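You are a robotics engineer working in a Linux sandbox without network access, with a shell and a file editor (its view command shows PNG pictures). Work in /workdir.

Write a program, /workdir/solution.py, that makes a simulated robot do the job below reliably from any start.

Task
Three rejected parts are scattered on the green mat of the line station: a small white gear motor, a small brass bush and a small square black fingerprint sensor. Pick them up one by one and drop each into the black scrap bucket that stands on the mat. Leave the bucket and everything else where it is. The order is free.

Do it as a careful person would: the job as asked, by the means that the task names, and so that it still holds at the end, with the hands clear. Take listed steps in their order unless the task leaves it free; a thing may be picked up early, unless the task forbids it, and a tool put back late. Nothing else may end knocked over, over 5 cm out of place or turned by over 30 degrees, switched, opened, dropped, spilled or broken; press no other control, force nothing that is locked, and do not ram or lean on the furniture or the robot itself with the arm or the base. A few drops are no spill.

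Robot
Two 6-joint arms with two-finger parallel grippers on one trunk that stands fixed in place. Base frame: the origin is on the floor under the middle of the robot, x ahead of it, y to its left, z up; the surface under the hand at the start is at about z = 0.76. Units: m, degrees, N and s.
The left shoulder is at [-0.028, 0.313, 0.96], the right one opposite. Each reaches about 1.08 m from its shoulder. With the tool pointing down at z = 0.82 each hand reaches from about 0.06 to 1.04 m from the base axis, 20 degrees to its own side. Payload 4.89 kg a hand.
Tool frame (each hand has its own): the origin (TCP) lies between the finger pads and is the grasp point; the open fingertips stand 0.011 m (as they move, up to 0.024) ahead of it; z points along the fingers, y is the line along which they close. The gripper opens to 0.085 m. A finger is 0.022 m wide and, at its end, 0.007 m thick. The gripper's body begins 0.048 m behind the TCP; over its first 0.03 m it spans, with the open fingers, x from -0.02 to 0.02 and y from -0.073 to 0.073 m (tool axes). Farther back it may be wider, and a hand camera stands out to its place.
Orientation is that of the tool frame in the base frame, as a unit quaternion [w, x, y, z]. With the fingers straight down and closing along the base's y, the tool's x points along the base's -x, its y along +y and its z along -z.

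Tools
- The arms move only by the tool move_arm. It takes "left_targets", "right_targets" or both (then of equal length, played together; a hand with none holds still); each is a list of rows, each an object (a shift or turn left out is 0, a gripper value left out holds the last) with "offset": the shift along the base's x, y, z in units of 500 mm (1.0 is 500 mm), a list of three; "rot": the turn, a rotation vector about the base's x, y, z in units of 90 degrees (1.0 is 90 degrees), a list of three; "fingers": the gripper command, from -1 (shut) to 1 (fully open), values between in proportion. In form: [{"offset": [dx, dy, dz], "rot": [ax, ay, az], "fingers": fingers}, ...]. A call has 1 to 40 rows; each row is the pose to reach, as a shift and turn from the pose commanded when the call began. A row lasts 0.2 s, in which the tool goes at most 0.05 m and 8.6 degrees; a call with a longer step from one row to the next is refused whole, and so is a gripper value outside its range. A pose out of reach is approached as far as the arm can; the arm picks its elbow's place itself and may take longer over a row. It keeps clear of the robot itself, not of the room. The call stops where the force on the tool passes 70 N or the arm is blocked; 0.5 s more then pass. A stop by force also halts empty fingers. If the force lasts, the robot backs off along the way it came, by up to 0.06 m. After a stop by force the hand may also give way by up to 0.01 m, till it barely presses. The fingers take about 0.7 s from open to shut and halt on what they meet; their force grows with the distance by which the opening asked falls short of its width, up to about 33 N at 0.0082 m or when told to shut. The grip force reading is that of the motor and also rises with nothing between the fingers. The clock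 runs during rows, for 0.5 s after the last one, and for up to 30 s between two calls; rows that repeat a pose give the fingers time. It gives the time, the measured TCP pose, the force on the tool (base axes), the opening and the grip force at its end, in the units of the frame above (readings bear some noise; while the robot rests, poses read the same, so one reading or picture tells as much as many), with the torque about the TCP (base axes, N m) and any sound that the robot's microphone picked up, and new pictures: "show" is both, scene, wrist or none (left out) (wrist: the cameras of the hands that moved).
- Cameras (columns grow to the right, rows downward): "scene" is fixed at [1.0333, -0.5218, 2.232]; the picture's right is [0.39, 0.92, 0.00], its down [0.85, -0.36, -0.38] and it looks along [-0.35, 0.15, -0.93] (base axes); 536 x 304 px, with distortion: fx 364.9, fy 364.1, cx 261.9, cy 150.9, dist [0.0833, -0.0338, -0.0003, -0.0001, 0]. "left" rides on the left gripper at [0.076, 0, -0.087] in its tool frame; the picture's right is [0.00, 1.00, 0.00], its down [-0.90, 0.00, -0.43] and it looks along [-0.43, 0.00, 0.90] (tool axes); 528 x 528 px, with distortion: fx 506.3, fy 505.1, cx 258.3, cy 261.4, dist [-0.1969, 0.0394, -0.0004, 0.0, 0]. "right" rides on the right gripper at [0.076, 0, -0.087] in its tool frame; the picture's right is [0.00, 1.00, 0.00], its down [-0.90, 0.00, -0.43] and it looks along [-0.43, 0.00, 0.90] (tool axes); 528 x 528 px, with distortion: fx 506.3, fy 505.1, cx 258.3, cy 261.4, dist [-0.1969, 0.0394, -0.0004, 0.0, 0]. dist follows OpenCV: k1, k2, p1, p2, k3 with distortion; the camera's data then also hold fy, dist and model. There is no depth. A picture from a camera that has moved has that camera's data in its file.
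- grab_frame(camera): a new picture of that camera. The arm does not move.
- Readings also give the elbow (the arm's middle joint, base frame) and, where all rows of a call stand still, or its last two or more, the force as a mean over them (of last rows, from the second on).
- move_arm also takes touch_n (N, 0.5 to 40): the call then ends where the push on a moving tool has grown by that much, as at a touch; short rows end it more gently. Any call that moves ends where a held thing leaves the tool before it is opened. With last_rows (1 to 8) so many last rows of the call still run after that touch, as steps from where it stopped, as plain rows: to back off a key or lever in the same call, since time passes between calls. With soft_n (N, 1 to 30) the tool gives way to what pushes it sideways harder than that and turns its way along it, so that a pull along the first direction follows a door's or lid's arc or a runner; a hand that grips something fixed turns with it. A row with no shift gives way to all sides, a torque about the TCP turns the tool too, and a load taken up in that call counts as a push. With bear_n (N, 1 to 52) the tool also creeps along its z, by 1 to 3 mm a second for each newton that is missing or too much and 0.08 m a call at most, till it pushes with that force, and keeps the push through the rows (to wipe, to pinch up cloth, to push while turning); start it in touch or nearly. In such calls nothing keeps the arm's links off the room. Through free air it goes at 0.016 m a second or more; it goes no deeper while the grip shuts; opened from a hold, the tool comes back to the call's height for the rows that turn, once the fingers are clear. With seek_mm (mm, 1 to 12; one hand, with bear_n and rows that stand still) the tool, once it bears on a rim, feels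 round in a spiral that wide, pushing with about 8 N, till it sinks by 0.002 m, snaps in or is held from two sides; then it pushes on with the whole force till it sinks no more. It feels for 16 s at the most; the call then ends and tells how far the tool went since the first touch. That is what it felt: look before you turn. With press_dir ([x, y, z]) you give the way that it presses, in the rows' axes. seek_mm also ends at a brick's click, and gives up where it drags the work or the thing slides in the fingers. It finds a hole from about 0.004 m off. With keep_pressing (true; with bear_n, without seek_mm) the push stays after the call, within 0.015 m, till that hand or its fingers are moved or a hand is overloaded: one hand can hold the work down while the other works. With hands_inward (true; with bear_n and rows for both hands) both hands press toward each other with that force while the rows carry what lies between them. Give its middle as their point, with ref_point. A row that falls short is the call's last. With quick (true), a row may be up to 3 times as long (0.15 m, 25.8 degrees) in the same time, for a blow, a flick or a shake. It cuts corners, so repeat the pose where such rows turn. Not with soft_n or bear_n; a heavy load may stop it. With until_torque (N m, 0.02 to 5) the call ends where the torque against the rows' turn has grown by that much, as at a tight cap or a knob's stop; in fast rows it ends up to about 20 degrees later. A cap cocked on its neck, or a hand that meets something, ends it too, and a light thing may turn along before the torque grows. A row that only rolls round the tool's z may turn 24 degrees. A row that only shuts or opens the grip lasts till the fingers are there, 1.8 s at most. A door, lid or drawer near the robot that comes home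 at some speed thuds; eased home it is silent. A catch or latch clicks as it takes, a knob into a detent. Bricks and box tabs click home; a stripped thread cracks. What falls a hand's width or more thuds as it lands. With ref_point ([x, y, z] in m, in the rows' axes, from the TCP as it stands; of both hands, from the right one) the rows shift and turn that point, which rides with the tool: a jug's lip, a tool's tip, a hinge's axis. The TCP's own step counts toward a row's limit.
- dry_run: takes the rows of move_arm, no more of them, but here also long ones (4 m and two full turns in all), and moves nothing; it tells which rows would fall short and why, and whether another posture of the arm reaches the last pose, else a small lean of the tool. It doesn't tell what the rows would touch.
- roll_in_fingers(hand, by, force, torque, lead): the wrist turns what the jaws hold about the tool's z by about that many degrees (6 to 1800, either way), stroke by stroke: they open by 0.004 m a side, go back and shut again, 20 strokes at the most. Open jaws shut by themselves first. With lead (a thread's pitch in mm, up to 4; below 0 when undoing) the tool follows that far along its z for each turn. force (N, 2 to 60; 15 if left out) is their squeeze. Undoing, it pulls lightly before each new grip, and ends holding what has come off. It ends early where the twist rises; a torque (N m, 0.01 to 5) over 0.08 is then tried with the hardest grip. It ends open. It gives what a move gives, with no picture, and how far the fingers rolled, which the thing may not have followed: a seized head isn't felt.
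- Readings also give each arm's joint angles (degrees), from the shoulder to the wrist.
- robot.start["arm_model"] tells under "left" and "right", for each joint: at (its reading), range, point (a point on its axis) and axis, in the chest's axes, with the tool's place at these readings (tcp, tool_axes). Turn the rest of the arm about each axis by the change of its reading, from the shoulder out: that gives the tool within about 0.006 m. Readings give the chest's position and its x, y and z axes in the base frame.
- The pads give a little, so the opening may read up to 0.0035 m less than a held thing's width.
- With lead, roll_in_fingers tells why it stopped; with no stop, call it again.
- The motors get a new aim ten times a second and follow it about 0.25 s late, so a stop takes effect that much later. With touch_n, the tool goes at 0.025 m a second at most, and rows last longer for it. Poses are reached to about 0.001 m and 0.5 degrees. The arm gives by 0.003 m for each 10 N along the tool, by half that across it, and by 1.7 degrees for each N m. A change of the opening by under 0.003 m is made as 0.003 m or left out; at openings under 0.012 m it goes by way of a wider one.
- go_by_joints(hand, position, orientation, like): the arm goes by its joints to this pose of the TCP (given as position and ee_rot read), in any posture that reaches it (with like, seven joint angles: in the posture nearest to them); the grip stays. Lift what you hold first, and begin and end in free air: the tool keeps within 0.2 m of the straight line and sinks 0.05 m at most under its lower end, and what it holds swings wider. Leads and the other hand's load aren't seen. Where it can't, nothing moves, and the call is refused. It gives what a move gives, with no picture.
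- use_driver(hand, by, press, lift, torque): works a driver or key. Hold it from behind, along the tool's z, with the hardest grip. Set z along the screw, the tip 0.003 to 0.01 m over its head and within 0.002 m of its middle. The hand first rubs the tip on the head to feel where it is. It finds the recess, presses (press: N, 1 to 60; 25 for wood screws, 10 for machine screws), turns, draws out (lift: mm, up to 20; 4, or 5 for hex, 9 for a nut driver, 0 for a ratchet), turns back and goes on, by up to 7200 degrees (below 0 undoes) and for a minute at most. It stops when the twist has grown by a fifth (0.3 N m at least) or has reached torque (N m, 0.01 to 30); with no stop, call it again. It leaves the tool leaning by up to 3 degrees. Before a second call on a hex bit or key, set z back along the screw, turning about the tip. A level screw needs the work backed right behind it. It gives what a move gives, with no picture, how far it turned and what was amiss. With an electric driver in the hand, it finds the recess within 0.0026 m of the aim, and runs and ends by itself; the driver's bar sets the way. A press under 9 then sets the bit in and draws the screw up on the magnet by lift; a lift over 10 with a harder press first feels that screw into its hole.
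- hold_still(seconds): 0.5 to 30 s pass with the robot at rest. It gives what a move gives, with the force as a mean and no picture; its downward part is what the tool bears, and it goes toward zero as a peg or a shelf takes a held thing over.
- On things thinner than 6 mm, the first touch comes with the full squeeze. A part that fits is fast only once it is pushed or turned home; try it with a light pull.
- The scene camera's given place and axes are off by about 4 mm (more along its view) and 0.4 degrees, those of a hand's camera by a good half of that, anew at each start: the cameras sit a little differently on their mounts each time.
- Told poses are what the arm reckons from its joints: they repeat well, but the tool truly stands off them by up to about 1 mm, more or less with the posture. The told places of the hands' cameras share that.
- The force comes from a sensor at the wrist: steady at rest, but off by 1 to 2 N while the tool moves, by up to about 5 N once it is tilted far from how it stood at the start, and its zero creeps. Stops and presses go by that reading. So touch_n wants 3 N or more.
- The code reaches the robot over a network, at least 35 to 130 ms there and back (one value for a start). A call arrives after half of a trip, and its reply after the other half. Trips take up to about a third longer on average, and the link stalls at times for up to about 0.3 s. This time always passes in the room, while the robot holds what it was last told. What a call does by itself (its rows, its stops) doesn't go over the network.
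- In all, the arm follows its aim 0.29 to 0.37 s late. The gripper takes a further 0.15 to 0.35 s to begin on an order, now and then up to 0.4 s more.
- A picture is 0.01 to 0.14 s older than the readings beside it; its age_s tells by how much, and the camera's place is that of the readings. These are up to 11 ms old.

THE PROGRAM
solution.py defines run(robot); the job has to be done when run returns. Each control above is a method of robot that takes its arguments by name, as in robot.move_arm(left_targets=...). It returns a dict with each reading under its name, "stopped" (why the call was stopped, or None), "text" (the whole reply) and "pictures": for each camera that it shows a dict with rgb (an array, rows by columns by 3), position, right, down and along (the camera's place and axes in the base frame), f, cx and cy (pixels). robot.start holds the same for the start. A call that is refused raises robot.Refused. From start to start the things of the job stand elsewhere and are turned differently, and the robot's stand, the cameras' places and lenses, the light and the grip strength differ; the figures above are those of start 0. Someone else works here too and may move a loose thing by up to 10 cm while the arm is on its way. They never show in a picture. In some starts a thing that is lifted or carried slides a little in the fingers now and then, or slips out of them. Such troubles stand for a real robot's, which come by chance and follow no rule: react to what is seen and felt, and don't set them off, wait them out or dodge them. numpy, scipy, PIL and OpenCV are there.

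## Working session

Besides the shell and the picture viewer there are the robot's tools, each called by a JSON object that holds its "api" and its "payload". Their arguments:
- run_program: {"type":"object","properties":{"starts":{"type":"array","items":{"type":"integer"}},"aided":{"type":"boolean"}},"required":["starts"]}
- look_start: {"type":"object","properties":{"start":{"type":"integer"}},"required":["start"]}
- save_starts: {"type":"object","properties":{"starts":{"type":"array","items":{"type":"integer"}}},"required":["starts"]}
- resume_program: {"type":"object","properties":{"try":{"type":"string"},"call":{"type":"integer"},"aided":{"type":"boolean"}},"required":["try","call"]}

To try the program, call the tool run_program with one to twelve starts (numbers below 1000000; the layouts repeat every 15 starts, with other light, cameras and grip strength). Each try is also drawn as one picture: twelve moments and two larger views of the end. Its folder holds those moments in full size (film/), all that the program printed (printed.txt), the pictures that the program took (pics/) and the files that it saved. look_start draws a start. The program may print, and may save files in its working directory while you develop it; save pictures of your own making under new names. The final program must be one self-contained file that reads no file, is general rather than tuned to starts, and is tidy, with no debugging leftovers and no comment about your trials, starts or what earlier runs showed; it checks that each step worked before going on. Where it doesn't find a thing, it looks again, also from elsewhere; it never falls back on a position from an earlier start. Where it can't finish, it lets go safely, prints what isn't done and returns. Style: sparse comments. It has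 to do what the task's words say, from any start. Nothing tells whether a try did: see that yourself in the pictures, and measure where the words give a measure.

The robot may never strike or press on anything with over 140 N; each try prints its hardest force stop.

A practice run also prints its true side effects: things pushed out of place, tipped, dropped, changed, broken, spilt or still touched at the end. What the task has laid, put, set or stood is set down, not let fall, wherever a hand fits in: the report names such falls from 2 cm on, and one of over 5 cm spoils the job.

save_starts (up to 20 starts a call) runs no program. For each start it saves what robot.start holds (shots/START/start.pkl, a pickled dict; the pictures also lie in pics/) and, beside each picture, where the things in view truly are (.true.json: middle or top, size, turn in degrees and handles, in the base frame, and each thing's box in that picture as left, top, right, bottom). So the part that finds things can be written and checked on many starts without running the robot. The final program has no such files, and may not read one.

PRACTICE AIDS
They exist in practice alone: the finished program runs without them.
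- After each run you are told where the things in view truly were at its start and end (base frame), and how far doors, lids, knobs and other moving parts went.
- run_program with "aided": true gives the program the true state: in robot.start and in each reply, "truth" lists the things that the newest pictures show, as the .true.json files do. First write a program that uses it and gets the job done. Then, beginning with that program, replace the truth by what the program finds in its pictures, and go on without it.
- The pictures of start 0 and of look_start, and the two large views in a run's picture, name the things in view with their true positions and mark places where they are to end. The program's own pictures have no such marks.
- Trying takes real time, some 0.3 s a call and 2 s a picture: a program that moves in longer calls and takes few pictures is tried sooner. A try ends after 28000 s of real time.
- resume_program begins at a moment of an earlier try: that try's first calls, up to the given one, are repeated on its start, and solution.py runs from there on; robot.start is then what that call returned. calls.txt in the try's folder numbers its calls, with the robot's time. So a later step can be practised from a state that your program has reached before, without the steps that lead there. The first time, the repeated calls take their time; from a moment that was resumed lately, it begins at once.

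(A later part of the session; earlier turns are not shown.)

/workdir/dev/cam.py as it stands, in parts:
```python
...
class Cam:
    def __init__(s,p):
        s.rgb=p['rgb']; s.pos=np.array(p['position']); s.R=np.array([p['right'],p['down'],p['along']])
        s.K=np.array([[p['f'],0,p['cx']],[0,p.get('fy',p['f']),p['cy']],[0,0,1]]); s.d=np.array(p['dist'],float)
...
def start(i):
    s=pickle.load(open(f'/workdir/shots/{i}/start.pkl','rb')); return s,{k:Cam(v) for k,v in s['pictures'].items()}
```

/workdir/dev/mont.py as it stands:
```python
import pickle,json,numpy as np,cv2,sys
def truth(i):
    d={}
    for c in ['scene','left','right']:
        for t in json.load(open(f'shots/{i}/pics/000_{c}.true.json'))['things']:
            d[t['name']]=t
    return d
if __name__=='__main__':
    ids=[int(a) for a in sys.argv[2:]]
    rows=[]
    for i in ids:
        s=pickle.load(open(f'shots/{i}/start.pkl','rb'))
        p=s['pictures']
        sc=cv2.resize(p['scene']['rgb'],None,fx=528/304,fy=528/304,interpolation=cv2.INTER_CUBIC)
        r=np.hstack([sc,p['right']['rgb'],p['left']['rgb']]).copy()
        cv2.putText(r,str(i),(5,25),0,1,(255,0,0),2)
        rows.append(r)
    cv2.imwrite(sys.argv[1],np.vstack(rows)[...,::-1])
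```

View /workdir/dev/a.png

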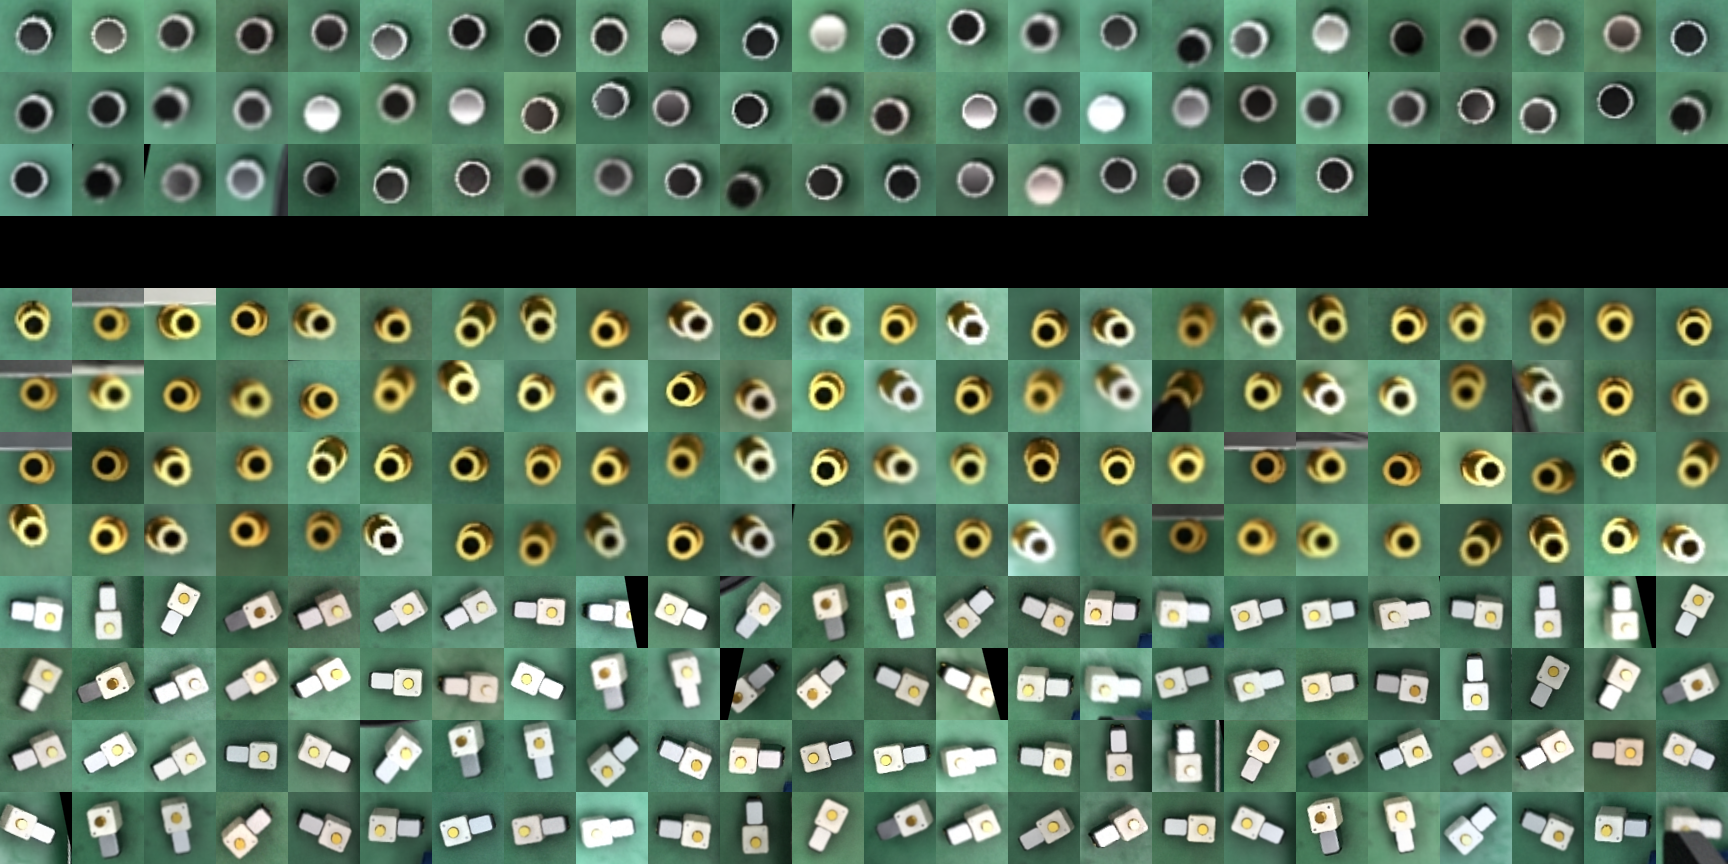

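```bash
cd /workdir; mkdir -p src; cat > src/a_vision.py <<'E'
"""Put the gear motor, the brass bush and the fingerprint sensor into the scrap bucket."""
from collections import namedtuple

import cv2
import numpy as np
from scipy.spatial.transform import Rotation

MOTOR, BUSH, SENSOR = "gear motor", "brass bush", "fingerprint sensor"

MAT_Z = 0.76
MAT_DEPTH, MAT_WIDTH = 0.58, 1.10
WALL_HEIGHT, WALL_THICKNESS = 0.072, 0.015
TRAY_HEIGHT = 0.078
RIM_Z, RIM_RADIUS, FOOT_RADIUS = MAT_Z + 0.27, 0.120, 0.095
PART_Z = MAT_Z + 0.011

Part = namedtuple("Part", "name xy angle length width")


# ---------------------------------------------------------------- seeing

def turn(angle):
    c, s = np.cos(angle), np.sin(angle)
    return np.array([[c, -s], [s, c]])


def grid(x0, x1, y0, y1, step):
    return np.stack(np.meshgrid(np.arange(x0, x1, step), np.arange(y0, y1, step), indexing="ij"), -1)


def disk(radius):
    k = np.arange(-int(radius), int(radius) + 1)
    return (np.hypot(k[:, None], k) <= radius).astype(np.uint8)


class View:
    """One picture, its colours balanced on the mat, that can be sampled at points of the room."""

    def __init__(self, picture):
        self.picture = picture
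        self.position = np.array(picture["position"], float)
        self.axes = np.array([picture[k] for k in ("right", "down", "along")], float)
        rgb = cv2.GaussianBlur(picture["rgb"].astype(np.float32), (0, 0), 0.7)
        r, g, b = cv2.split(rgb)
        matlike = (g > 1.25 * r) & (g < 2.2 * r) & (g > 1.08 * b) & (g > 60)
        usual = np.array([0.61, 1.0, 0.79])
        mat = np.median(rgb[matlike], axis=0) if matlike.sum() > 2000 else 130 * usual
        self.rgb = (rgb / mat[1] * np.clip(usual * mat[1] / mat, 0.88, 1.14)).astype(np.float32)

    def pixels(self, xy, z):
        p = self.picture
        c = (np.dstack([xy, np.full(xy.shape[:2], z)]) - self.position) @ self.axes.T
        depth = np.maximum(c[..., 2], 1e-3)
        x, y = c[..., 0] / depth, c[..., 1] / depth
        r2 = x * x + y * y
        k1, k2, p1, p2, k3 = p.get("dist", np.zeros(5))
        gain = 1 + r2 * (k1 + r2 * (k2 + r2 * k3))
        u = (x * gain + 2 * p1 * x * y + p2 * (r2 + 2 * x * x)) * p["f"] + p["cx"]
        v = (y * gain + p1 * (r2 + 2 * y * y) + 2 * p2 * x * y) * p.get("fy", p["f"]) + p["cy"]
        return [np.where(r2 < 1.2, a, -9).astype(np.float32) for a in (u, v)]

    def sample(self, xy, z):
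        return Colours(cv2.remap(self.rgb, *self.pixels(xy, z), cv2.INTER_LINEAR,
                                 borderMode=cv2.BORDER_CONSTANT, borderValue=(np.nan,) * 3))


class Colours:
    def __init__(self, rgb):
        r, g, b = cv2.split(rgb)
        self.seen = ~np.isnan(g)
        self.level = g
        self.green = (g - r > 0.17 * g + 0.02) & (g > b) & (g > 0.36)
        self.blue = (b > 1.3 * g + 0.03) & (b > 1.7 * r)
        self.dark = (np.maximum(g, b) < 0.42) & ~self.green & ~self.blue
        self.brass = (r - b > 0.3 * r + 0.05) & (r > 0.85 * g)


class Bench:
    """The mat's frame: origin at its front left corner, u to the back, v to the left."""

    def __init__(self, origin, angle):
        self.origin, self.angle = np.asarray(origin, float), angle

    def local(self, xy):
        return (xy - self.origin) @ turn(self.angle)

    def world(self, uv):
        return np.asarray(uv) @ turn(self.angle).T + self.origin

    def inset(self, xy):
        u, v = np.moveaxis(self.local(xy), -1, 0)
        return np.minimum(np.minimum(u, MAT_DEPTH - u), np.minimum(-v, v + MAT_WIDTH))


def green_edge(views, cells, z):
    """The row of cells at which green begins, and the number of columns that show it."""
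    rise = np.zeros(len(cells))
    for view in views:
        colours = view.sample(cells, z)
        sign = np.where(colours.seen, 2.0 * colours.green - 1, np.nan)
        for k in range(1, 7):
            rise[6:-6] += np.nansum(sign[5 + k:len(cells) - 7 + k] - sign[6 - k:-6 - k], axis=1) / 12
    return int(rise.argmax()), rise.max()


def find_bench(views):
    cells = grid(0.15, 0.55, -0.9, -0.05, 0.002)[:, ::5]
    fits = [(*green_edge(views, cells @ turn(a).T, MAT_Z), a) for a in np.radians(np.arange(-8, 8.1, 0.5))]
    row, front_votes, angle = max(fits, key=lambda fit: fit[1])
    front = cells[row, 0, 0] - 0.001
    cells = grid(front + 0.08, front + 0.5, -0.2, 0.25, 0.002)[::5, ::-1].swapaxes(0, 1)
    row, side_votes = green_edge(views, cells @ turn(angle).T, MAT_Z + WALL_HEIGHT)
    if front_votes < 25 or side_votes < 15:
        return None
    return Bench(turn(angle) @ [front, cells[row, 0, 1] + 0.001 - WALL_THICKNESS], angle)


def find_tray(views, bench):
    """Centre, half sizes and angle of the blue parts tray."""
    cells = bench.world(grid(0, MAT_DEPTH, -MAT_WIDTH, 0, 0.003))
    votes = np.zeros(cells.shape[:2], np.uint8)
    for view in views:
        votes |= view.sample(cells, MAT_Z).blue & view.sample(cells, MAT_Z + 0.03).blue
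    count, labels, stats, _ = cv2.connectedComponentsWithStats(cv2.morphologyEx(votes, cv2.MORPH_OPEN, disk(2)))
    if count < 2 or stats[1:, cv2.CC_STAT_AREA].max() < 300:
        return None
    points = cells[labels == 1 + stats[1:, cv2.CC_STAT_AREA].argmax()]
    centre, size, angle = cv2.minAreaRect(points.astype(np.float32) * 1000)
    return np.array(centre) / 1000, np.array(size) / 2000 + 0.004, np.radians(angle)


def bucket_radius(z):
    return FOOT_RADIUS + (RIM_RADIUS - FOOT_RADIUS) * (z - MAT_Z) / (RIM_Z - MAT_Z)


def find_bucket(views, bench):
    """The place at which the bucket's cone covers the most black and no green in all views."""
    step, pad = 0.003, RIM_RADIUS
    cells = bench.world(grid(-pad, MAT_DEPTH + pad, -MAT_WIDTH - pad, pad, step))
    black, green = np.zeros((2, *cells.shape[:2]), np.float32)
    levels = np.linspace(MAT_Z, RIM_Z, 3)
    for z in levels:
        colours = [view.sample(cells, z) for view in views]
        kernel = disk(bucket_radius(z) / step).astype(np.float32)
        kernel /= kernel.sum() * len(levels)
        black += cv2.filter2D(np.sum([c.dark for c in colours], 0, dtype=np.float32), -1, kernel)
        green += cv2.filter2D(np.sum([c.green | c.blue for c in colours], 0, dtype=np.float32), -1, kernel)
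    score = np.where(bench.inset(cells) > 0.04, black - 6 * green, -np.inf)
    best = np.unravel_index(score.argmax(), score.shape)
    return cells[best] if score[best] > 0.5 else None


def name_of(length, width, brass, level):
    if 0.052 < length < 0.088 and 0.018 < width < 0.052 and level > 0.75:
        return MOTOR
    if 0.015 < length < 0.038 and 0.011 < width < 0.030:
        if brass > 0.08:
            return BUSH
        if length < 0.032:
            return SENSOR
    return None


def find_parts(view, bench, near=None):
    """The parts that lie on the mat in this view, and the cells that any low thing covers."""
    if near is None:
        step = 0.001
        cells = bench.world(grid(-0.02, MAT_DEPTH + 0.02, -MAT_WIDTH - 0.02, 0.02, step))
    else:
        step = 0.0005
        cells = near + grid(-0.15, 0.15, -0.15, 0.15, step)
    colours = view.sample(cells, PART_Z)
    eye = view.position
    behind = eye[:2] + (cells - eye[:2]) * (eye[2] - MAT_Z) / (eye[2] - PART_Z)
    on_mat = bench.inset(behind) > 0.002
    thing = on_mat & ~colours.green & ~colours.blue
    unseen = ~colours.seen
    parts = []
    # The second mask frees a part whose outline runs into something black.
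    for mask in (thing, thing & (colours.level > 0.62)):
        mask = cv2.morphologyEx(mask.astype(np.uint8), cv2.MORPH_CLOSE, disk(0.002 / step))
        outlines = cv2.findContours(mask, cv2.RETR_LIST, cv2.CHAIN_APPROX_SIMPLE)[0]
        for outline in outlines:
            if cv2.contourArea(outline) * step ** 2 < 0.004 and cv2.contourArea(outline, True) > 0:
                cv2.drawContours(mask, [outline], 0, 1, -1)
        mask = cv2.morphologyEx(mask, cv2.MORPH_OPEN, disk(0.0035 / step))
        count, labels, stats, _ = cv2.connectedComponentsWithStats(mask)
        for i in range(1, count):
            left, top, w, h, area = stats[i]
            pad = int(0.008 / step)
            if not 1.3e-4 < area * step ** 2 < 3.2e-3 or min(left, top) < pad:
                continue
            box = np.s_[top - pad:top + h + pad, left - pad:left + w + pad]
            blob = labels[box] == i
            ring = cv2.dilate(blob.astype(np.uint8), disk(0.006 / step)).astype(bool) & ~blob
            if unseen[box][ring | blob].any() or (colours.green | colours.blue)[box][ring].mean() < 0.5:
                continue
            part = measure(cells[box][blob], colours.brass[box][blob].mean(), colours.level[box][blob].mean())
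            if part.name and all(np.linalg.norm(part.xy - p.xy) > 0.025 for p in parts):
                parts.append(part)
    return parts


def measure(points, brass, level):
    """A blob as a part; its angle points from the middle to the broader end."""
    middle = points.mean(0)
    axis = np.linalg.eigh(np.cov(points.T))[1][:, 1]
    angle = np.arctan2(axis[1], axis[0])
    local = (points - middle) @ turn(angle)
    low, high = local.min(0), local.max(0)
    length, width = high - low
    if low[0] + high[0] > 0:
        angle, low, high = angle + np.pi, -high, -low
    xy = middle + turn(angle) @ [(low[0] + high[0]) / 2, 0]
    return Part(name_of(length, width, brass, level), xy, angle, length, width)
E
cat > dev/t_vis.py <<'E'
import sys,time;sys.path[:0]=['dev','src']
import pickle,numpy as np
from a_vision import *
from mont import truth
rng=range(int(sys.argv[1]),int(sys.argv[2]))
err={k:[] for k in (MOTOR,BUSH,SENSOR,'bucket','ang')}; dims={k:[] for k in (MOTOR,BUSH,SENSOR)}
for i in rng:
    s=pickle.load(open(f'shots/{i}/start.pkl','rb')); T=truth(i); t0=time.time()
    V={k:View(p) for k,p in s['pictures'].items()}; W=[V['left'],V['right']]
    b=find_bench(W); t1=time.time()
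    if b is None: print(i,'no bench'); continue
    tr=find_tray(W,b); bu=find_bucket(list(V.values()),b); t2=time.time()
    e=np.full(2,9) if bu is None else bu-T['scrap bin']['centre'][:2]; err['bucket'].append(np.linalg.norm(e))
    msg=''
    for n in ('left','right'):
        P=find_parts(V[n],b)
        for p in P:
            d=np.linalg.norm(p.xy-T[p.name]['centre'][:2])
            if d>.015: msg+=f' FALSE {n} {p.name} {p.xy.round(3)} {p.length:.3f} {p.width:.3f}'
            else:
                err[p.name].append(d); dims[p.name].append((p.length,p.width))
                if p.name==MOTOR: err['ang'].append((np.degrees(p.angle)-T[MOTOR]['yaw']+90+180)%360-180)
        for k in (MOTOR,BUSH,SENSOR):
            u,v=V[n].pixels(np.array(T[k]['centre'][:2])[None,None],.77)
            if 25<u<503 and 20<v<325 and k not in [p.name for p in P]: msg+=f' MISS {n} {k} {int(u[0,0])},{int(v[0,0])}'
    if i<15 or msg or np.linalg.norm(e)>.008: print(i,b.origin.round(3),round(np.degrees(b.angle),1),'tray',None if tr is None else (b.local(tr[0]).round(3),tr[1].round(3)),'bucket',(e*1000).round(),msg,'%.1f %.1f %.1f'%(t1-t0,t2-t1,time.time()-t2))
for k,v in err.items(): print(k,len(v),np.percentile(v,[0,50,90,100]).round(4))
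for k,v in dims.items(): print(k,np.percentile(v,[0,50,100],axis=0).round(4).tolist())
E
python3 dev/t_vis.py 0 100
```

```text
0 [0.325 0.051] -0.5 tray (array([ 0.468, -0.105]), array([0.112, 0.08 ])) bucket [13. -1.]  0.1 0.1 0.2
1 [0.321 0.046] 0.0 tray (array([ 0.473, -0.108]), array([0.113, 0.071])) bucket [ 1. -0.]  0.1 0.1 0.1
2 [0.321 0.044] 0.0 tray (array([ 0.471, -0.115]), array([0.112, 0.067])) bucket [-2. -2.]  0.1 0.1 0.2
3 [0.323 0.05 ] 0.0 tray (array([ 0.474, -0.115]), array([0.113, 0.07 ])) bucket [13. -9.]  0.1 0.1 0.2
4 [0.271 0.   ] 0.0 tray (array([ 0.471, -0.113]), array([0.076, 0.112])) bucket [-2. -1.]  0.1 0.1 0.1
5 [0.325 0.047] -0.5 tray (array([ 0.474, -0.116]), array([0.113, 0.068])) bucket [-2.  0.]  FALSE left fingerprint sensor [ 0.885 -0.152] 0.029 0.012 0.1 0.1 0.1
6 [ 0.321 -0.004] 0.0 tray (array([ 0.47 , -0.106]), array([0.112, 0.082])) bucket [-4.  1.]  FALSE left fingerprint sensor [ 0.881 -0.202] 0.024 0.014 0.1 0.1 0.2
7 [0.323 0.046] 0.0 tray (array([ 0.473, -0.117]), array([0.112, 0.068])) bucket [11. -7.]  0.1 0.1 0.1
8 [0.325 0.002] 0.0 tray (array([ 0.473, -0.105]), array([0.113, 0.084])) bucket [-1.  4.]  0.1 0.1 0.1
9 [0.371 0.052] 0.0 tray (array([ 0.476, -0.114]), array([0.112, 0.07 ])) bucket [-3.  4.]  0.1 0.1 0.1
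10 [0.321 0.045] 0.5 tray (array([ 0.475, -0.12 ]), array([0.112, 0.069])) bucket [11. -4.]  0.1 0.1 0.1
11 [0.373 0.05 ] 0.0 tray (array([ 0.475, -0.116]), array([0.113, 0.069])) bucket [-1.  5.]  0.1 0.1 0.1
12 [0.319 0.039] 0.5 tray (array([ 0.472, -0.116]), array([0.113, 0.067])) bucket [-1. -2.]  FALSE left fingerprint sensor [ 0.879 -0.15 ] 0.029 0.015 0.1 0.1 0.1
13 no bench
14 [ 0.321 -0.006] 0.0 tray (array([ 0.472, -0.111]), array([0.111, 0.073])) bucket [-1. -2.]  0.1 0.1 0.2
15 [0.321 0.045] 0.5 tray (array([ 0.472, -0.114]), array([0.113, 0.07 ])) bucket [-2.  1.]  FALSE left fingerprint sensor [ 0.881 -0.143] 0.028 0.018 0.1 0.1 0.1
16 [0.319 0.046] 0.0 tray (array([ 0.473, -0.117]), array([0.113, 0.066])) bucket [-1.  3.]  FALSE right fingerprint sensor [ 0.475 -0.043] 0.031 0.017 FALSE right fingerprint sensor [ 0.881 -0.115] 0.019 0.014 0.1 0.1 0.1
18 [0.321 0.041] 0.5 tray (array([ 0.475, -0.117]), array([0.112, 0.068])) bucket [ 0. -1.]  FALSE left fingerprint sensor [ 0.883 -0.149] 0.025 0.015 0.1 0.1 0.1
19 no bench
20 [0.321 0.044] 0.0 tray (array([ 0.473, -0.104]), array([0.113, 0.078])) bucket [0. 2.]  FALSE left fingerprint sensor [ 0.88  -0.146] 0.031 0.019 0.1 0.1 0.1
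23 [ 0.323 -0.005] 0.5 tray (array([ 0.471, -0.12 ]), array([0.112, 0.067])) bucket [-7.  1.]  FALSE right gear motor [ 0.74  -0.465] 0.059 0.025 0.1 0.1 0.1
28 [0.321 0.042] 0.0 tray (array([ 0.47 , -0.121]), array([0.113, 0.069])) bucket [ 1. -0.]  MISS right brass bush 485,294 0.1 0.1 0.1
29 [ 0.323 -0.006] 0.0 tray (array([ 0.474, -0.118]), array([0.112, 0.068])) bucket [16.  7.]  0.1 0.1 0.1
30 no bench
31 [0.323 0.046] 0.0 tray (array([ 0.471, -0.115]), array([0.113, 0.067])) bucket [ 3. -0.]  FALSE left fingerprint sensor [ 0.882 -0.146] 0.028 0.018 0.1 0.1 0.1
32 [0.321 0.044] 0.0 tray (array([ 0.473, -0.105]), array([0.114, 0.077])) bucket [-2. -5.]  FALSE right fingerprint sensor [ 0.881 -0.128] 0.030 0.014 0.1 0.1 0.1
33 [0.323 0.047] -0.5 tray (array([ 0.472, -0.114]), array([0.115, 0.069])) bucket [-9.  1.]  FALSE left fingerprint sensor [ 0.883 -0.146] 0.022 0.013 0.1 0.1 0.2
34 [ 0.279 -0.004] 0.0 tray (array([ 0.468, -0.109]), array([0.118, 0.073])) bucket [ 6. -5.]  FALSE left fingerprint sensor [ 0.83  -0.191] 0.017 0.015 0.1 0.1 0.2
36 [ 0.319 -0.005] 0.5 tray (array([ 0.472, -0.122]), array([0.112, 0.068])) bucket [-2.  2.]  FALSE left fingerprint sensor [ 0.879 -0.204] 0.027 0.016 0.1 0.1 0.2
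38 [ 0.323 -0.006] 0.0 tray (array([ 0.469, -0.121]), array([0.111, 0.068])) bucket [-27.  -7.]  0.1 0.1 0.2
40 [0.321 0.046] 0.0 tray (array([ 0.473, -0.116]), array([0.113, 0.068])) bucket [ 7. -1.]  FALSE left fingerprint sensor [ 0.881 -0.149] 0.029 0.015 0.1 0.1 0.1
41 [0.373 0.051] -0.5 tray (array([ 0.471, -0.107]), array([0.082, 0.112])) bucket [ 2. -0.]  FALSE left fingerprint sensor [ 0.931 -0.151] 0.030 0.016 0.1 0.1 0.1
42 [0.325 0.049] -0.5 tray (array([ 0.474, -0.112]), array([0.114, 0.067])) bucket [15. -4.]  0.1 0.1 0.1
43 [0.317 0.043] 0.5 tray (array([ 0.474, -0.12 ]), array([0.112, 0.067])) bucket [-4. -1.]  FALSE left fingerprint sensor [ 0.878 -0.146] 0.017 0.015 0.1 0.1 0.1
45 [0.325 0.051] -0.5 tray (array([ 0.471, -0.104]), array([0.116, 0.078])) bucket [ 4. -1.]  FALSE left fingerprint sensor [ 0.884 -0.138] 0.020 0.013 0.1 0.1 0.2
46 [0.321 0.05 ] 0.0 tray (array([ 0.469, -0.113]), array([0.112, 0.067])) bucket [1. 1.]  FALSE left fingerprint sensor [ 0.878 -0.132] 0.019 0.017 0.1 0.1 0.1
47 [0.323 0.044] 0.0 tray (array([ 0.472, -0.117]), array([0.113, 0.067])) bucket [ 9. -5.]  FALSE right fingerprint sensor [ 0.465 -0.138] 0.018 0.012 0.1 0.1 0.1
48 [0.317 0.05 ] 0.0 tray (array([ 0.479, -0.113]), array([0.107, 0.069])) bucket [-8. -3.]  0.1 0.1 0.2
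49 [ 0.267 -0.002] 0.0 tray (array([ 0.469, -0.107]), array([0.079, 0.114])) bucket [ 0. -0.]  FALSE left fingerprint sensor [ 0.829 -0.198] 0.030 0.013 0.1 0.1 0.1
53 [0.323 0.   ] 0.0 tray (array([ 0.474, -0.118]), array([0.113, 0.068])) bucket [-9. -1.]  0.1 0.1 0.2
55 [0.321 0.041] 0.5 tray (array([ 0.465, -0.117]), array([0.11 , 0.067])) bucket [ 20. -11.]  0.1 0.1 0.1
58 no bench
59 [ 0.325 -0.002] 0.0 tray (array([ 0.472, -0.118]), array([0.114, 0.071])) bucket [ 0. -1.]  FALSE right fingerprint sensor [ 0.886 -0.177] 0.031 0.012 0.1 0.1 0.1
61 [0.319 0.046] 0.0 tray (array([ 0.474, -0.118]), array([0.113, 0.068])) bucket [ 8. -3.]  FALSE left fingerprint sensor [ 0.88  -0.146] 0.019 0.011 0.1 0.1 0.2
62 [0.323 0.046] 0.0 tray (array([ 0.469, -0.107]), array([0.076, 0.114])) bucket [ 0. -3.]  FALSE left fingerprint sensor [ 0.881 -0.143] 0.022 0.017 0.1 0.1 0.1
67 [0.321 0.047] -0.5 tray (array([ 0.474, -0.114]), array([0.113, 0.069])) bucket [-1.  1.]  FALSE left fingerprint sensor [ 0.881 -0.15 ] 0.031 0.014 0.1 0.1 0.2
70 [0.325 0.049] -0.5 tray (array([ 0.47 , -0.113]), array([0.113, 0.066])) bucket [ 1. -8.]  FALSE left fingerprint sensor [ 0.883 -0.142] 0.025 0.014 0.1 0.1 0.1
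72 [0.317 0.047] 0.5 tray (array([ 0.474, -0.116]), array([0.112, 0.068])) bucket [ 9. -0.]  0.1 0.1 0.1
79 [ 0.275 -0.004] 0.5 tray (array([ 0.468, -0.113]), array([0.115, 0.073])) bucket [ 9. -4.]  0.1 0.1 0.2
80 [0.323 0.047] -0.5 tray (array([ 0.474, -0.114]), array([0.113, 0.069])) bucket [5. 0.]  FALSE left fingerprint sensor [ 0.882 -0.146] 0.024 0.015 0.1 0.1 0.1
81 no bench
86 [0.377 0.05 ] 0.0 tray (array([ 0.474, -0.119]), array([0.113, 0.069])) bucket [ 0. -1.]  FALSE left fingerprint sensor [ 0.936 -0.144] 0.031 0.019 FALSE right fingerprint sensor [ 0.936 -0.124] 0.029 0.023 0.1 0.1 0.1
88 no bench
89 [ 0.317 -0.007] 0.5 tray (array([ 0.474, -0.116]), array([0.112, 0.077])) bucket [ 5. -7.]  0.1 0.1 0.1
93 [0.321 0.046] 0.0 tray (array([ 0.472, -0.116]), array([0.113, 0.067])) bucket [-4. -7.]  0.1 0.1 0.1
96 [ 0.327 -0.003] -0.5 tray (array([ 0.47 , -0.102]), array([0.087, 0.114])) bucket [-2. -3.]  FALSE left fingerprint sensor [ 0.886 -0.203] 0.026 0.015 0.1 0.1 0.2
99 [0.373 0.044] 0.0 tray (array([ 0.471, -0.117]), array([0.114, 0.067])) bucket [-4. -1.]  FALSE left fingerprint sensor [ 0.933 -0.151] 0.028 0.012 0.1 0.1 0.1
gear motor 132 [0.0002 0.0035 0.0066 0.0121]
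brass bush 146 [0.0007 0.0035 0.0062 0.0115]
fingerprint sensor 63 [0.0004 0.0032 0.0056 0.0076]
bucket 94 [0.     0.0041 0.01   0.0279]
ang 132 [-2.148630e+01 -8.460000e-02  4.462500e+00  1.607398e+02]
gear motor [[0.0604, 0.0295], [0.0709, 0.04], [0.0822, 0.0518]]
brass bush [[0.0219, 0.0155], [0.0276, 0.0242], [0.0373, 0.0292]]
fingerprint sensor [[0.021, 0.0199], [0.0237, 0.0227], [0.0273, 0.0245]]
```

```bash
cd /workdir; cat > dev/masks.py <<'E'
import sys;sys.path[:0]=['dev','src']
import pickle,numpy as np
from a_vision import *
def paint(v):
    c=Colours(v.rgb); im=v.picture['rgb'].copy()
    im=(255*(im/255)**.7).astype(np.uint8); m=im.copy()
    m[:]=(200,200,200); m[c.green]=(0,200,0); m[c.blue]=(0,0,255); m[c.dark]=0; m[c.brass]=(255,160,0)
    return np.vstack([cv2.resize(a,None,fx=.6,fy=.6,interpolation=cv2.INTER_AREA) for a in (im,m)])
if __name__=='__main__':
    out=[]
    for i in sys.argv[1:]:
        n,i=('left',i[1:]) if i[0]=='l' else ('right',i)
        out.append(paint(View(pickle.load(open(f'shots/{i}/start.pkl','rb'))['pictures'][n])))
    cv2.imwrite('dev/a.png',np.hstack(out)[...,::-1])
E
python3 dev/masks.py 38 55 3 29 l20
```

```text
(no output)
```

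View /workdir/dev/a.png

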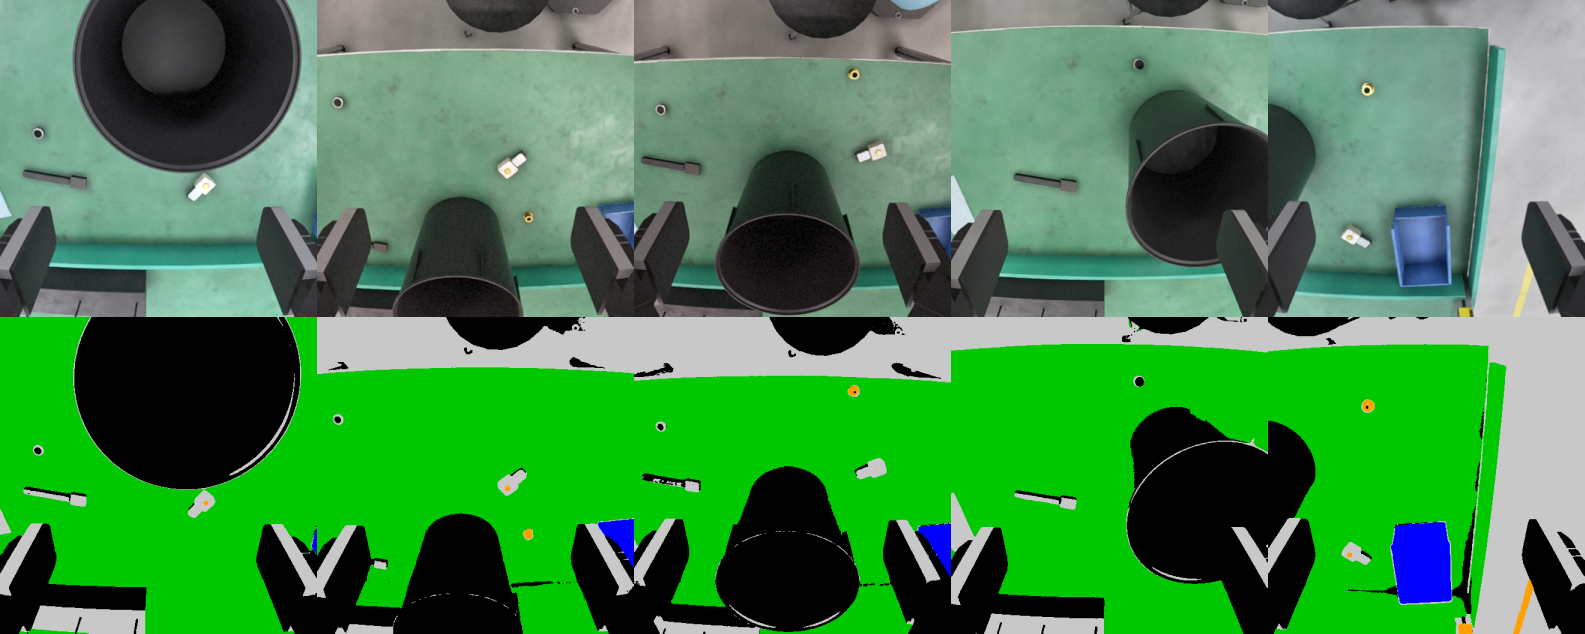

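```bash
cd /workdir; python3 - <<'E'
import sys;sys.path[:0]=['dev','src']
import pickle,numpy as np
from a_vision import *
from mont import truth
rs=np.arange(.07,.135,.001); th=np.linspace(0,2*np.pi,120,endpoint=False)
res={}
for i in range(100):
    s=pickle.load(open(f'shots/{i}/start.pkl','rb')); c=np.array(truth(i)['scrap bin']['centre'][:2])
    v=View(s['pictures']['right'])
    xy=c+rs[:,None,None]*np.stack([np.cos(th),np.sin(th)],-1)
    for z in (.76,.80,.85,.9,.95,1.0,1.02,1.03):
        g=v.sample(xy,z); g=(g.green|g.blue).sum(1)
        res.setdefault(z,[]).append(rs[np.argmax(g>=8)])
for z,r in res.items(): print(z,np.percentile(r,[10,50,90]).round(4))
E
```

```text
0.76 [0.085 0.093 0.097]
0.8 [0.0889 0.0955 0.099 ]
0.85 [0.094 0.099 0.103]
0.9 [0.099  0.1035 0.1071]
0.95 [0.1059 0.109  0.116 ]
1.0 [0.114 0.116 0.12 ]
1.02 [0.116 0.119 0.121]
1.03 [0.113 0.117 0.12 ]
```

```bash
cd /workdir; python3 - <<'E'
import re
s=open('src/a_vision.py').read()
a=s.index('def bucket_radius'); b=s.index('def name_of')
s=s[:a]+'''def find_bucket(views, bench):
    """The place at which the bucket's foot and rim best fit the black patch in all views."""
    step, pad, band = 0.003, RIM_RADIUS, 0.012
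    cells = bench.world(grid(-pad, MAT_DEPTH + pad, -MAT_WIDTH - pad, pad, step))
    reach = np.arange(-46, 47) * step
    radius = np.hypot(reach[:, None], reach)
    filled, edged = np.zeros((2, *cells.shape[:2]), np.float32)
    for z, size in ((MAT_Z, FOOT_RADIUS), (RIM_Z - 0.004, RIM_RADIUS)):
        inside = (radius < size - 0.004) / np.sum(radius < size - 0.004)
        edge = np.sign(size - radius) * np.clip(1 - np.abs(radius - size) / band, 0, None)
        edge = np.where(edge > 0, edge / edge[edge > 0].sum(), edge / -edge[edge < 0].sum())
        colours = [view.sample(cells, z) for view in views]
        black = np.sum([c.dark for c in colours], 0, dtype=np.float32)
        clear = np.sum([c.green | c.blue for c in colours], 0, dtype=np.float32)
        filled += cv2.filter2D(black - 2 * clear, -1, inside) / 2
        edged -= cv2.filter2D(clear, -1, edge)
    score = np.where(bench.inset(cells) > 0.04, filled + 2 * edged, -np.inf)
    best = np.unravel_index(score.argmax(), score.shape)
    return cells[best] if filled[best] > 0.5 and edged[best] > 0.25 else None


'''+s[b:]
s=s.replace("MAT_Z + 0.27, 0.120, 0.095","MAT_Z + 0.27, 0.120, 0.092")
s=s.replace("(g > b) & (g > 0.36)","(g > b) & ((g > 0.36) | (g > 2.2 * r + 0.1))")
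open('src/a_vision.py','w').write(s)
E
python3 dev/t_vis.py 0 100 | cut -d']' -f1,4- | cut -c1-200
```

```text
0 [0.325 0.051])) bucket [-8. -1.]  0.1 0.1 0.2
1 [0.321 0.046])) bucket [-2. -3.]  FALSE left fingerprint sensor [0.872 0.035] 0.029 0.022 0.1 0.1 0.2
2 [0.321 0.044])) bucket [-2.  1.]  0.1 0.1 0.1
3 [0.323 0.05 ])) bucket [13. -6.]  0.1 0.1 0.1
4 [0.271 0.   ])) bucket [-2. -1.]  FALSE left fingerprint sensor [ 0.831 -0.192] 0.020 0.012 0.1 0.1 0.1
5 [0.325 0.047])) bucket [-2.  0.]  FALSE left fingerprint sensor [ 0.885 -0.149] 0.024 0.012 0.1 0.1 0.1
6 [ 0.321 -0.004])) bucket [-4.  4.]  0.1 0.1 0.1
7 [0.323 0.046])) bucket [-4. -4.]  0.1 0.1 0.2
8 [0.325 0.002])) bucket [ 5. -2.]  0.1 0.1 0.1
9 [0.371 0.052])) bucket [-6.  1.]  0.1 0.1 0.1
10 [0.321 0.045])) bucket [-1. -1.]  0.1 0.1 0.1
11 [0.373 0.05 ])) bucket [-1.  8.]  0.1 0.1 0.1
12 [0.319 0.039])) bucket [-4. -2.]  FALSE right fingerprint sensor [ 0.874 -0.12 ] 0.020 0.013 0.1 0.1 0.1
13 no bench
14 [ 0.321 -0.006])) bucket [-4.  4.]  0.1 0.1 0.1
15 [0.321 0.045])) bucket [-8.  1.]  0.1 0.1 0.1
16 [0.319 0.046])) bucket [-7.  3.]  FALSE right fingerprint sensor [ 0.475 -0.043] 0.031 0.017 0.1 0.1 0.1
18 [0.321 0.041])) bucket [ 3. -1.]  FALSE left fingerprint sensor [ 0.882 -0.148] 0.023 0.013 0.1 0.1 0.1
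19 no bench
20 [0.321 0.044])) bucket [-3.  2.]  FALSE left fingerprint sensor [ 0.877 -0.143] 0.024 0.014 0.1 0.1 0.1
23 [ 0.323 -0.005])) bucket [5. 1.]  FALSE right gear motor [ 0.74  -0.465] 0.059 0.025 0.1 0.1 0.1
24 [0.371 0.046])) bucket [-9.  7.]  FALSE right fingerprint sensor [ 0.918 -0.113] 0.025 0.017 0.1 0.1 0.1
26 [0.371 0.048])) bucket [-3.  6.]  FALSE right fingerprint sensor [ 0.928 -0.125] 0.031 0.019 0.1 0.1 0.1
28 [0.321 0.042])) bucket [-2. -0.]  MISS right brass bush 485,294 0.1 0.1 0.1
30 no bench
33 [0.323 0.047])) bucket [-9.  1.]  FALSE left fingerprint sensor [ 0.882 -0.145] 0.018 0.012 0.1 0.1 0.1
41 [0.373 0.051])) bucket [-4. -0.]  FALSE left fingerprint sensor [ 0.929 -0.15 ] 0.026 0.013 0.1 0.1 0.1
42 [0.325 0.049])) bucket [6. 2.]  FALSE right fingerprint sensor [ 0.875 -0.121] 0.023 0.012 0.1 0.1 0.1
46 [0.321 0.05 ])) bucket [-2.  1.]  FALSE right fingerprint sensor [ 0.874 -0.119] 0.021 0.012 0.1 0.1 0.1
47 [0.323 0.044])) bucket [ 3. -2.]  FALSE right fingerprint sensor [ 0.465 -0.138] 0.018 0.012 0.1 0.1 0.1
48 [0.317 0.05 ])) bucket [-11.  -3.]  0.1 0.1 0.1
52 [0.319 0.041])) bucket [-4.  5.]  FALSE right fingerprint sensor [ 0.871 -0.123] 0.022 0.014 0.1 0.1 0.1
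54 [0.373 0.044])) bucket [-4.  2.]  FALSE right fingerprint sensor [ 0.921 -0.126] 0.032 0.015 0.1 0.1 0.1
55 [0.321 0.041])) bucket [-1. -8.]  0.1 0.1 0.1
58 no bench
61 [0.319 0.046])) bucket [ 8. -0.]  0.1 0.1 0.1
62 [0.323 0.046])) bucket [-3. -0.]  FALSE left fingerprint sensor [ 0.879 -0.143] 0.021 0.013 0.1 0.1 0.1
74 [ 0.327 -0.005])) bucket [-2. 12.]  0.1 0.1 0.1
81 no bench
82 [0.321 0.044])) bucket [-9. -0.]  0.1 0.1 0.1
85 [0.323 0.044])) bucket [0. 3.]  FALSE left fingerprint sensor [ 0.873 -0.142] 0.019 0.013 0.1 0.1 0.1
86 [0.377 0.05 ])) bucket [-12.   2.]  FALSE left fingerprint sensor [ 0.931 -0.138] 0.019 0.015 FALSE right fingerprint sensor [ 0.936 -0.124] 0.029 0.020 0.1 0.1 0.1
88 no bench
92 [0.323 0.044])) bucket [-3. -8.]  FALSE left fingerprint sensor [0.874 0.033] 0.031 0.022 0.1 0.1 0.1
95 [0.319 0.043])) bucket [1. 9.]  FALSE left fingerprint sensor [ 0.876 -0.148] 0.028 0.014 0.1 0.1 0.1
96 [ 0.327 -0.003])) bucket [-5. -3.]  FALSE left fingerprint sensor [ 0.885 -0.2  ] 0.019 0.013 0.1 0.1 0.1
98 [ 0.321 -0.001])) bucket [-1.  3.]  FALSE right fingerprint sensor [ 0.875 -0.168] 0.029 0.017 0.1 0.1 0.1
99 [0.373 0.044])) bucket [-10.   5.]  0.1 0.1 0.1
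gear motor 132 [0.0002 0.0035 0.0066 0.0121
brass bush 146 [0.0007 0.0035 0.0062 0.0115
fingerprint sensor 63 [0.0004 0.0032 0.0056 0.0076
bucket 94 [0.001  0.0045 0.0085 0.0143
ang 132 [-2.148630e+01 -8.460000e-02  4.462500e+00  1.607398e+02
gear motor [[0.0604, 0.0295]]
brass bush [[0.0219, 0.0155]]
fingerprint sensor [[0.021, 0.0199]]
```

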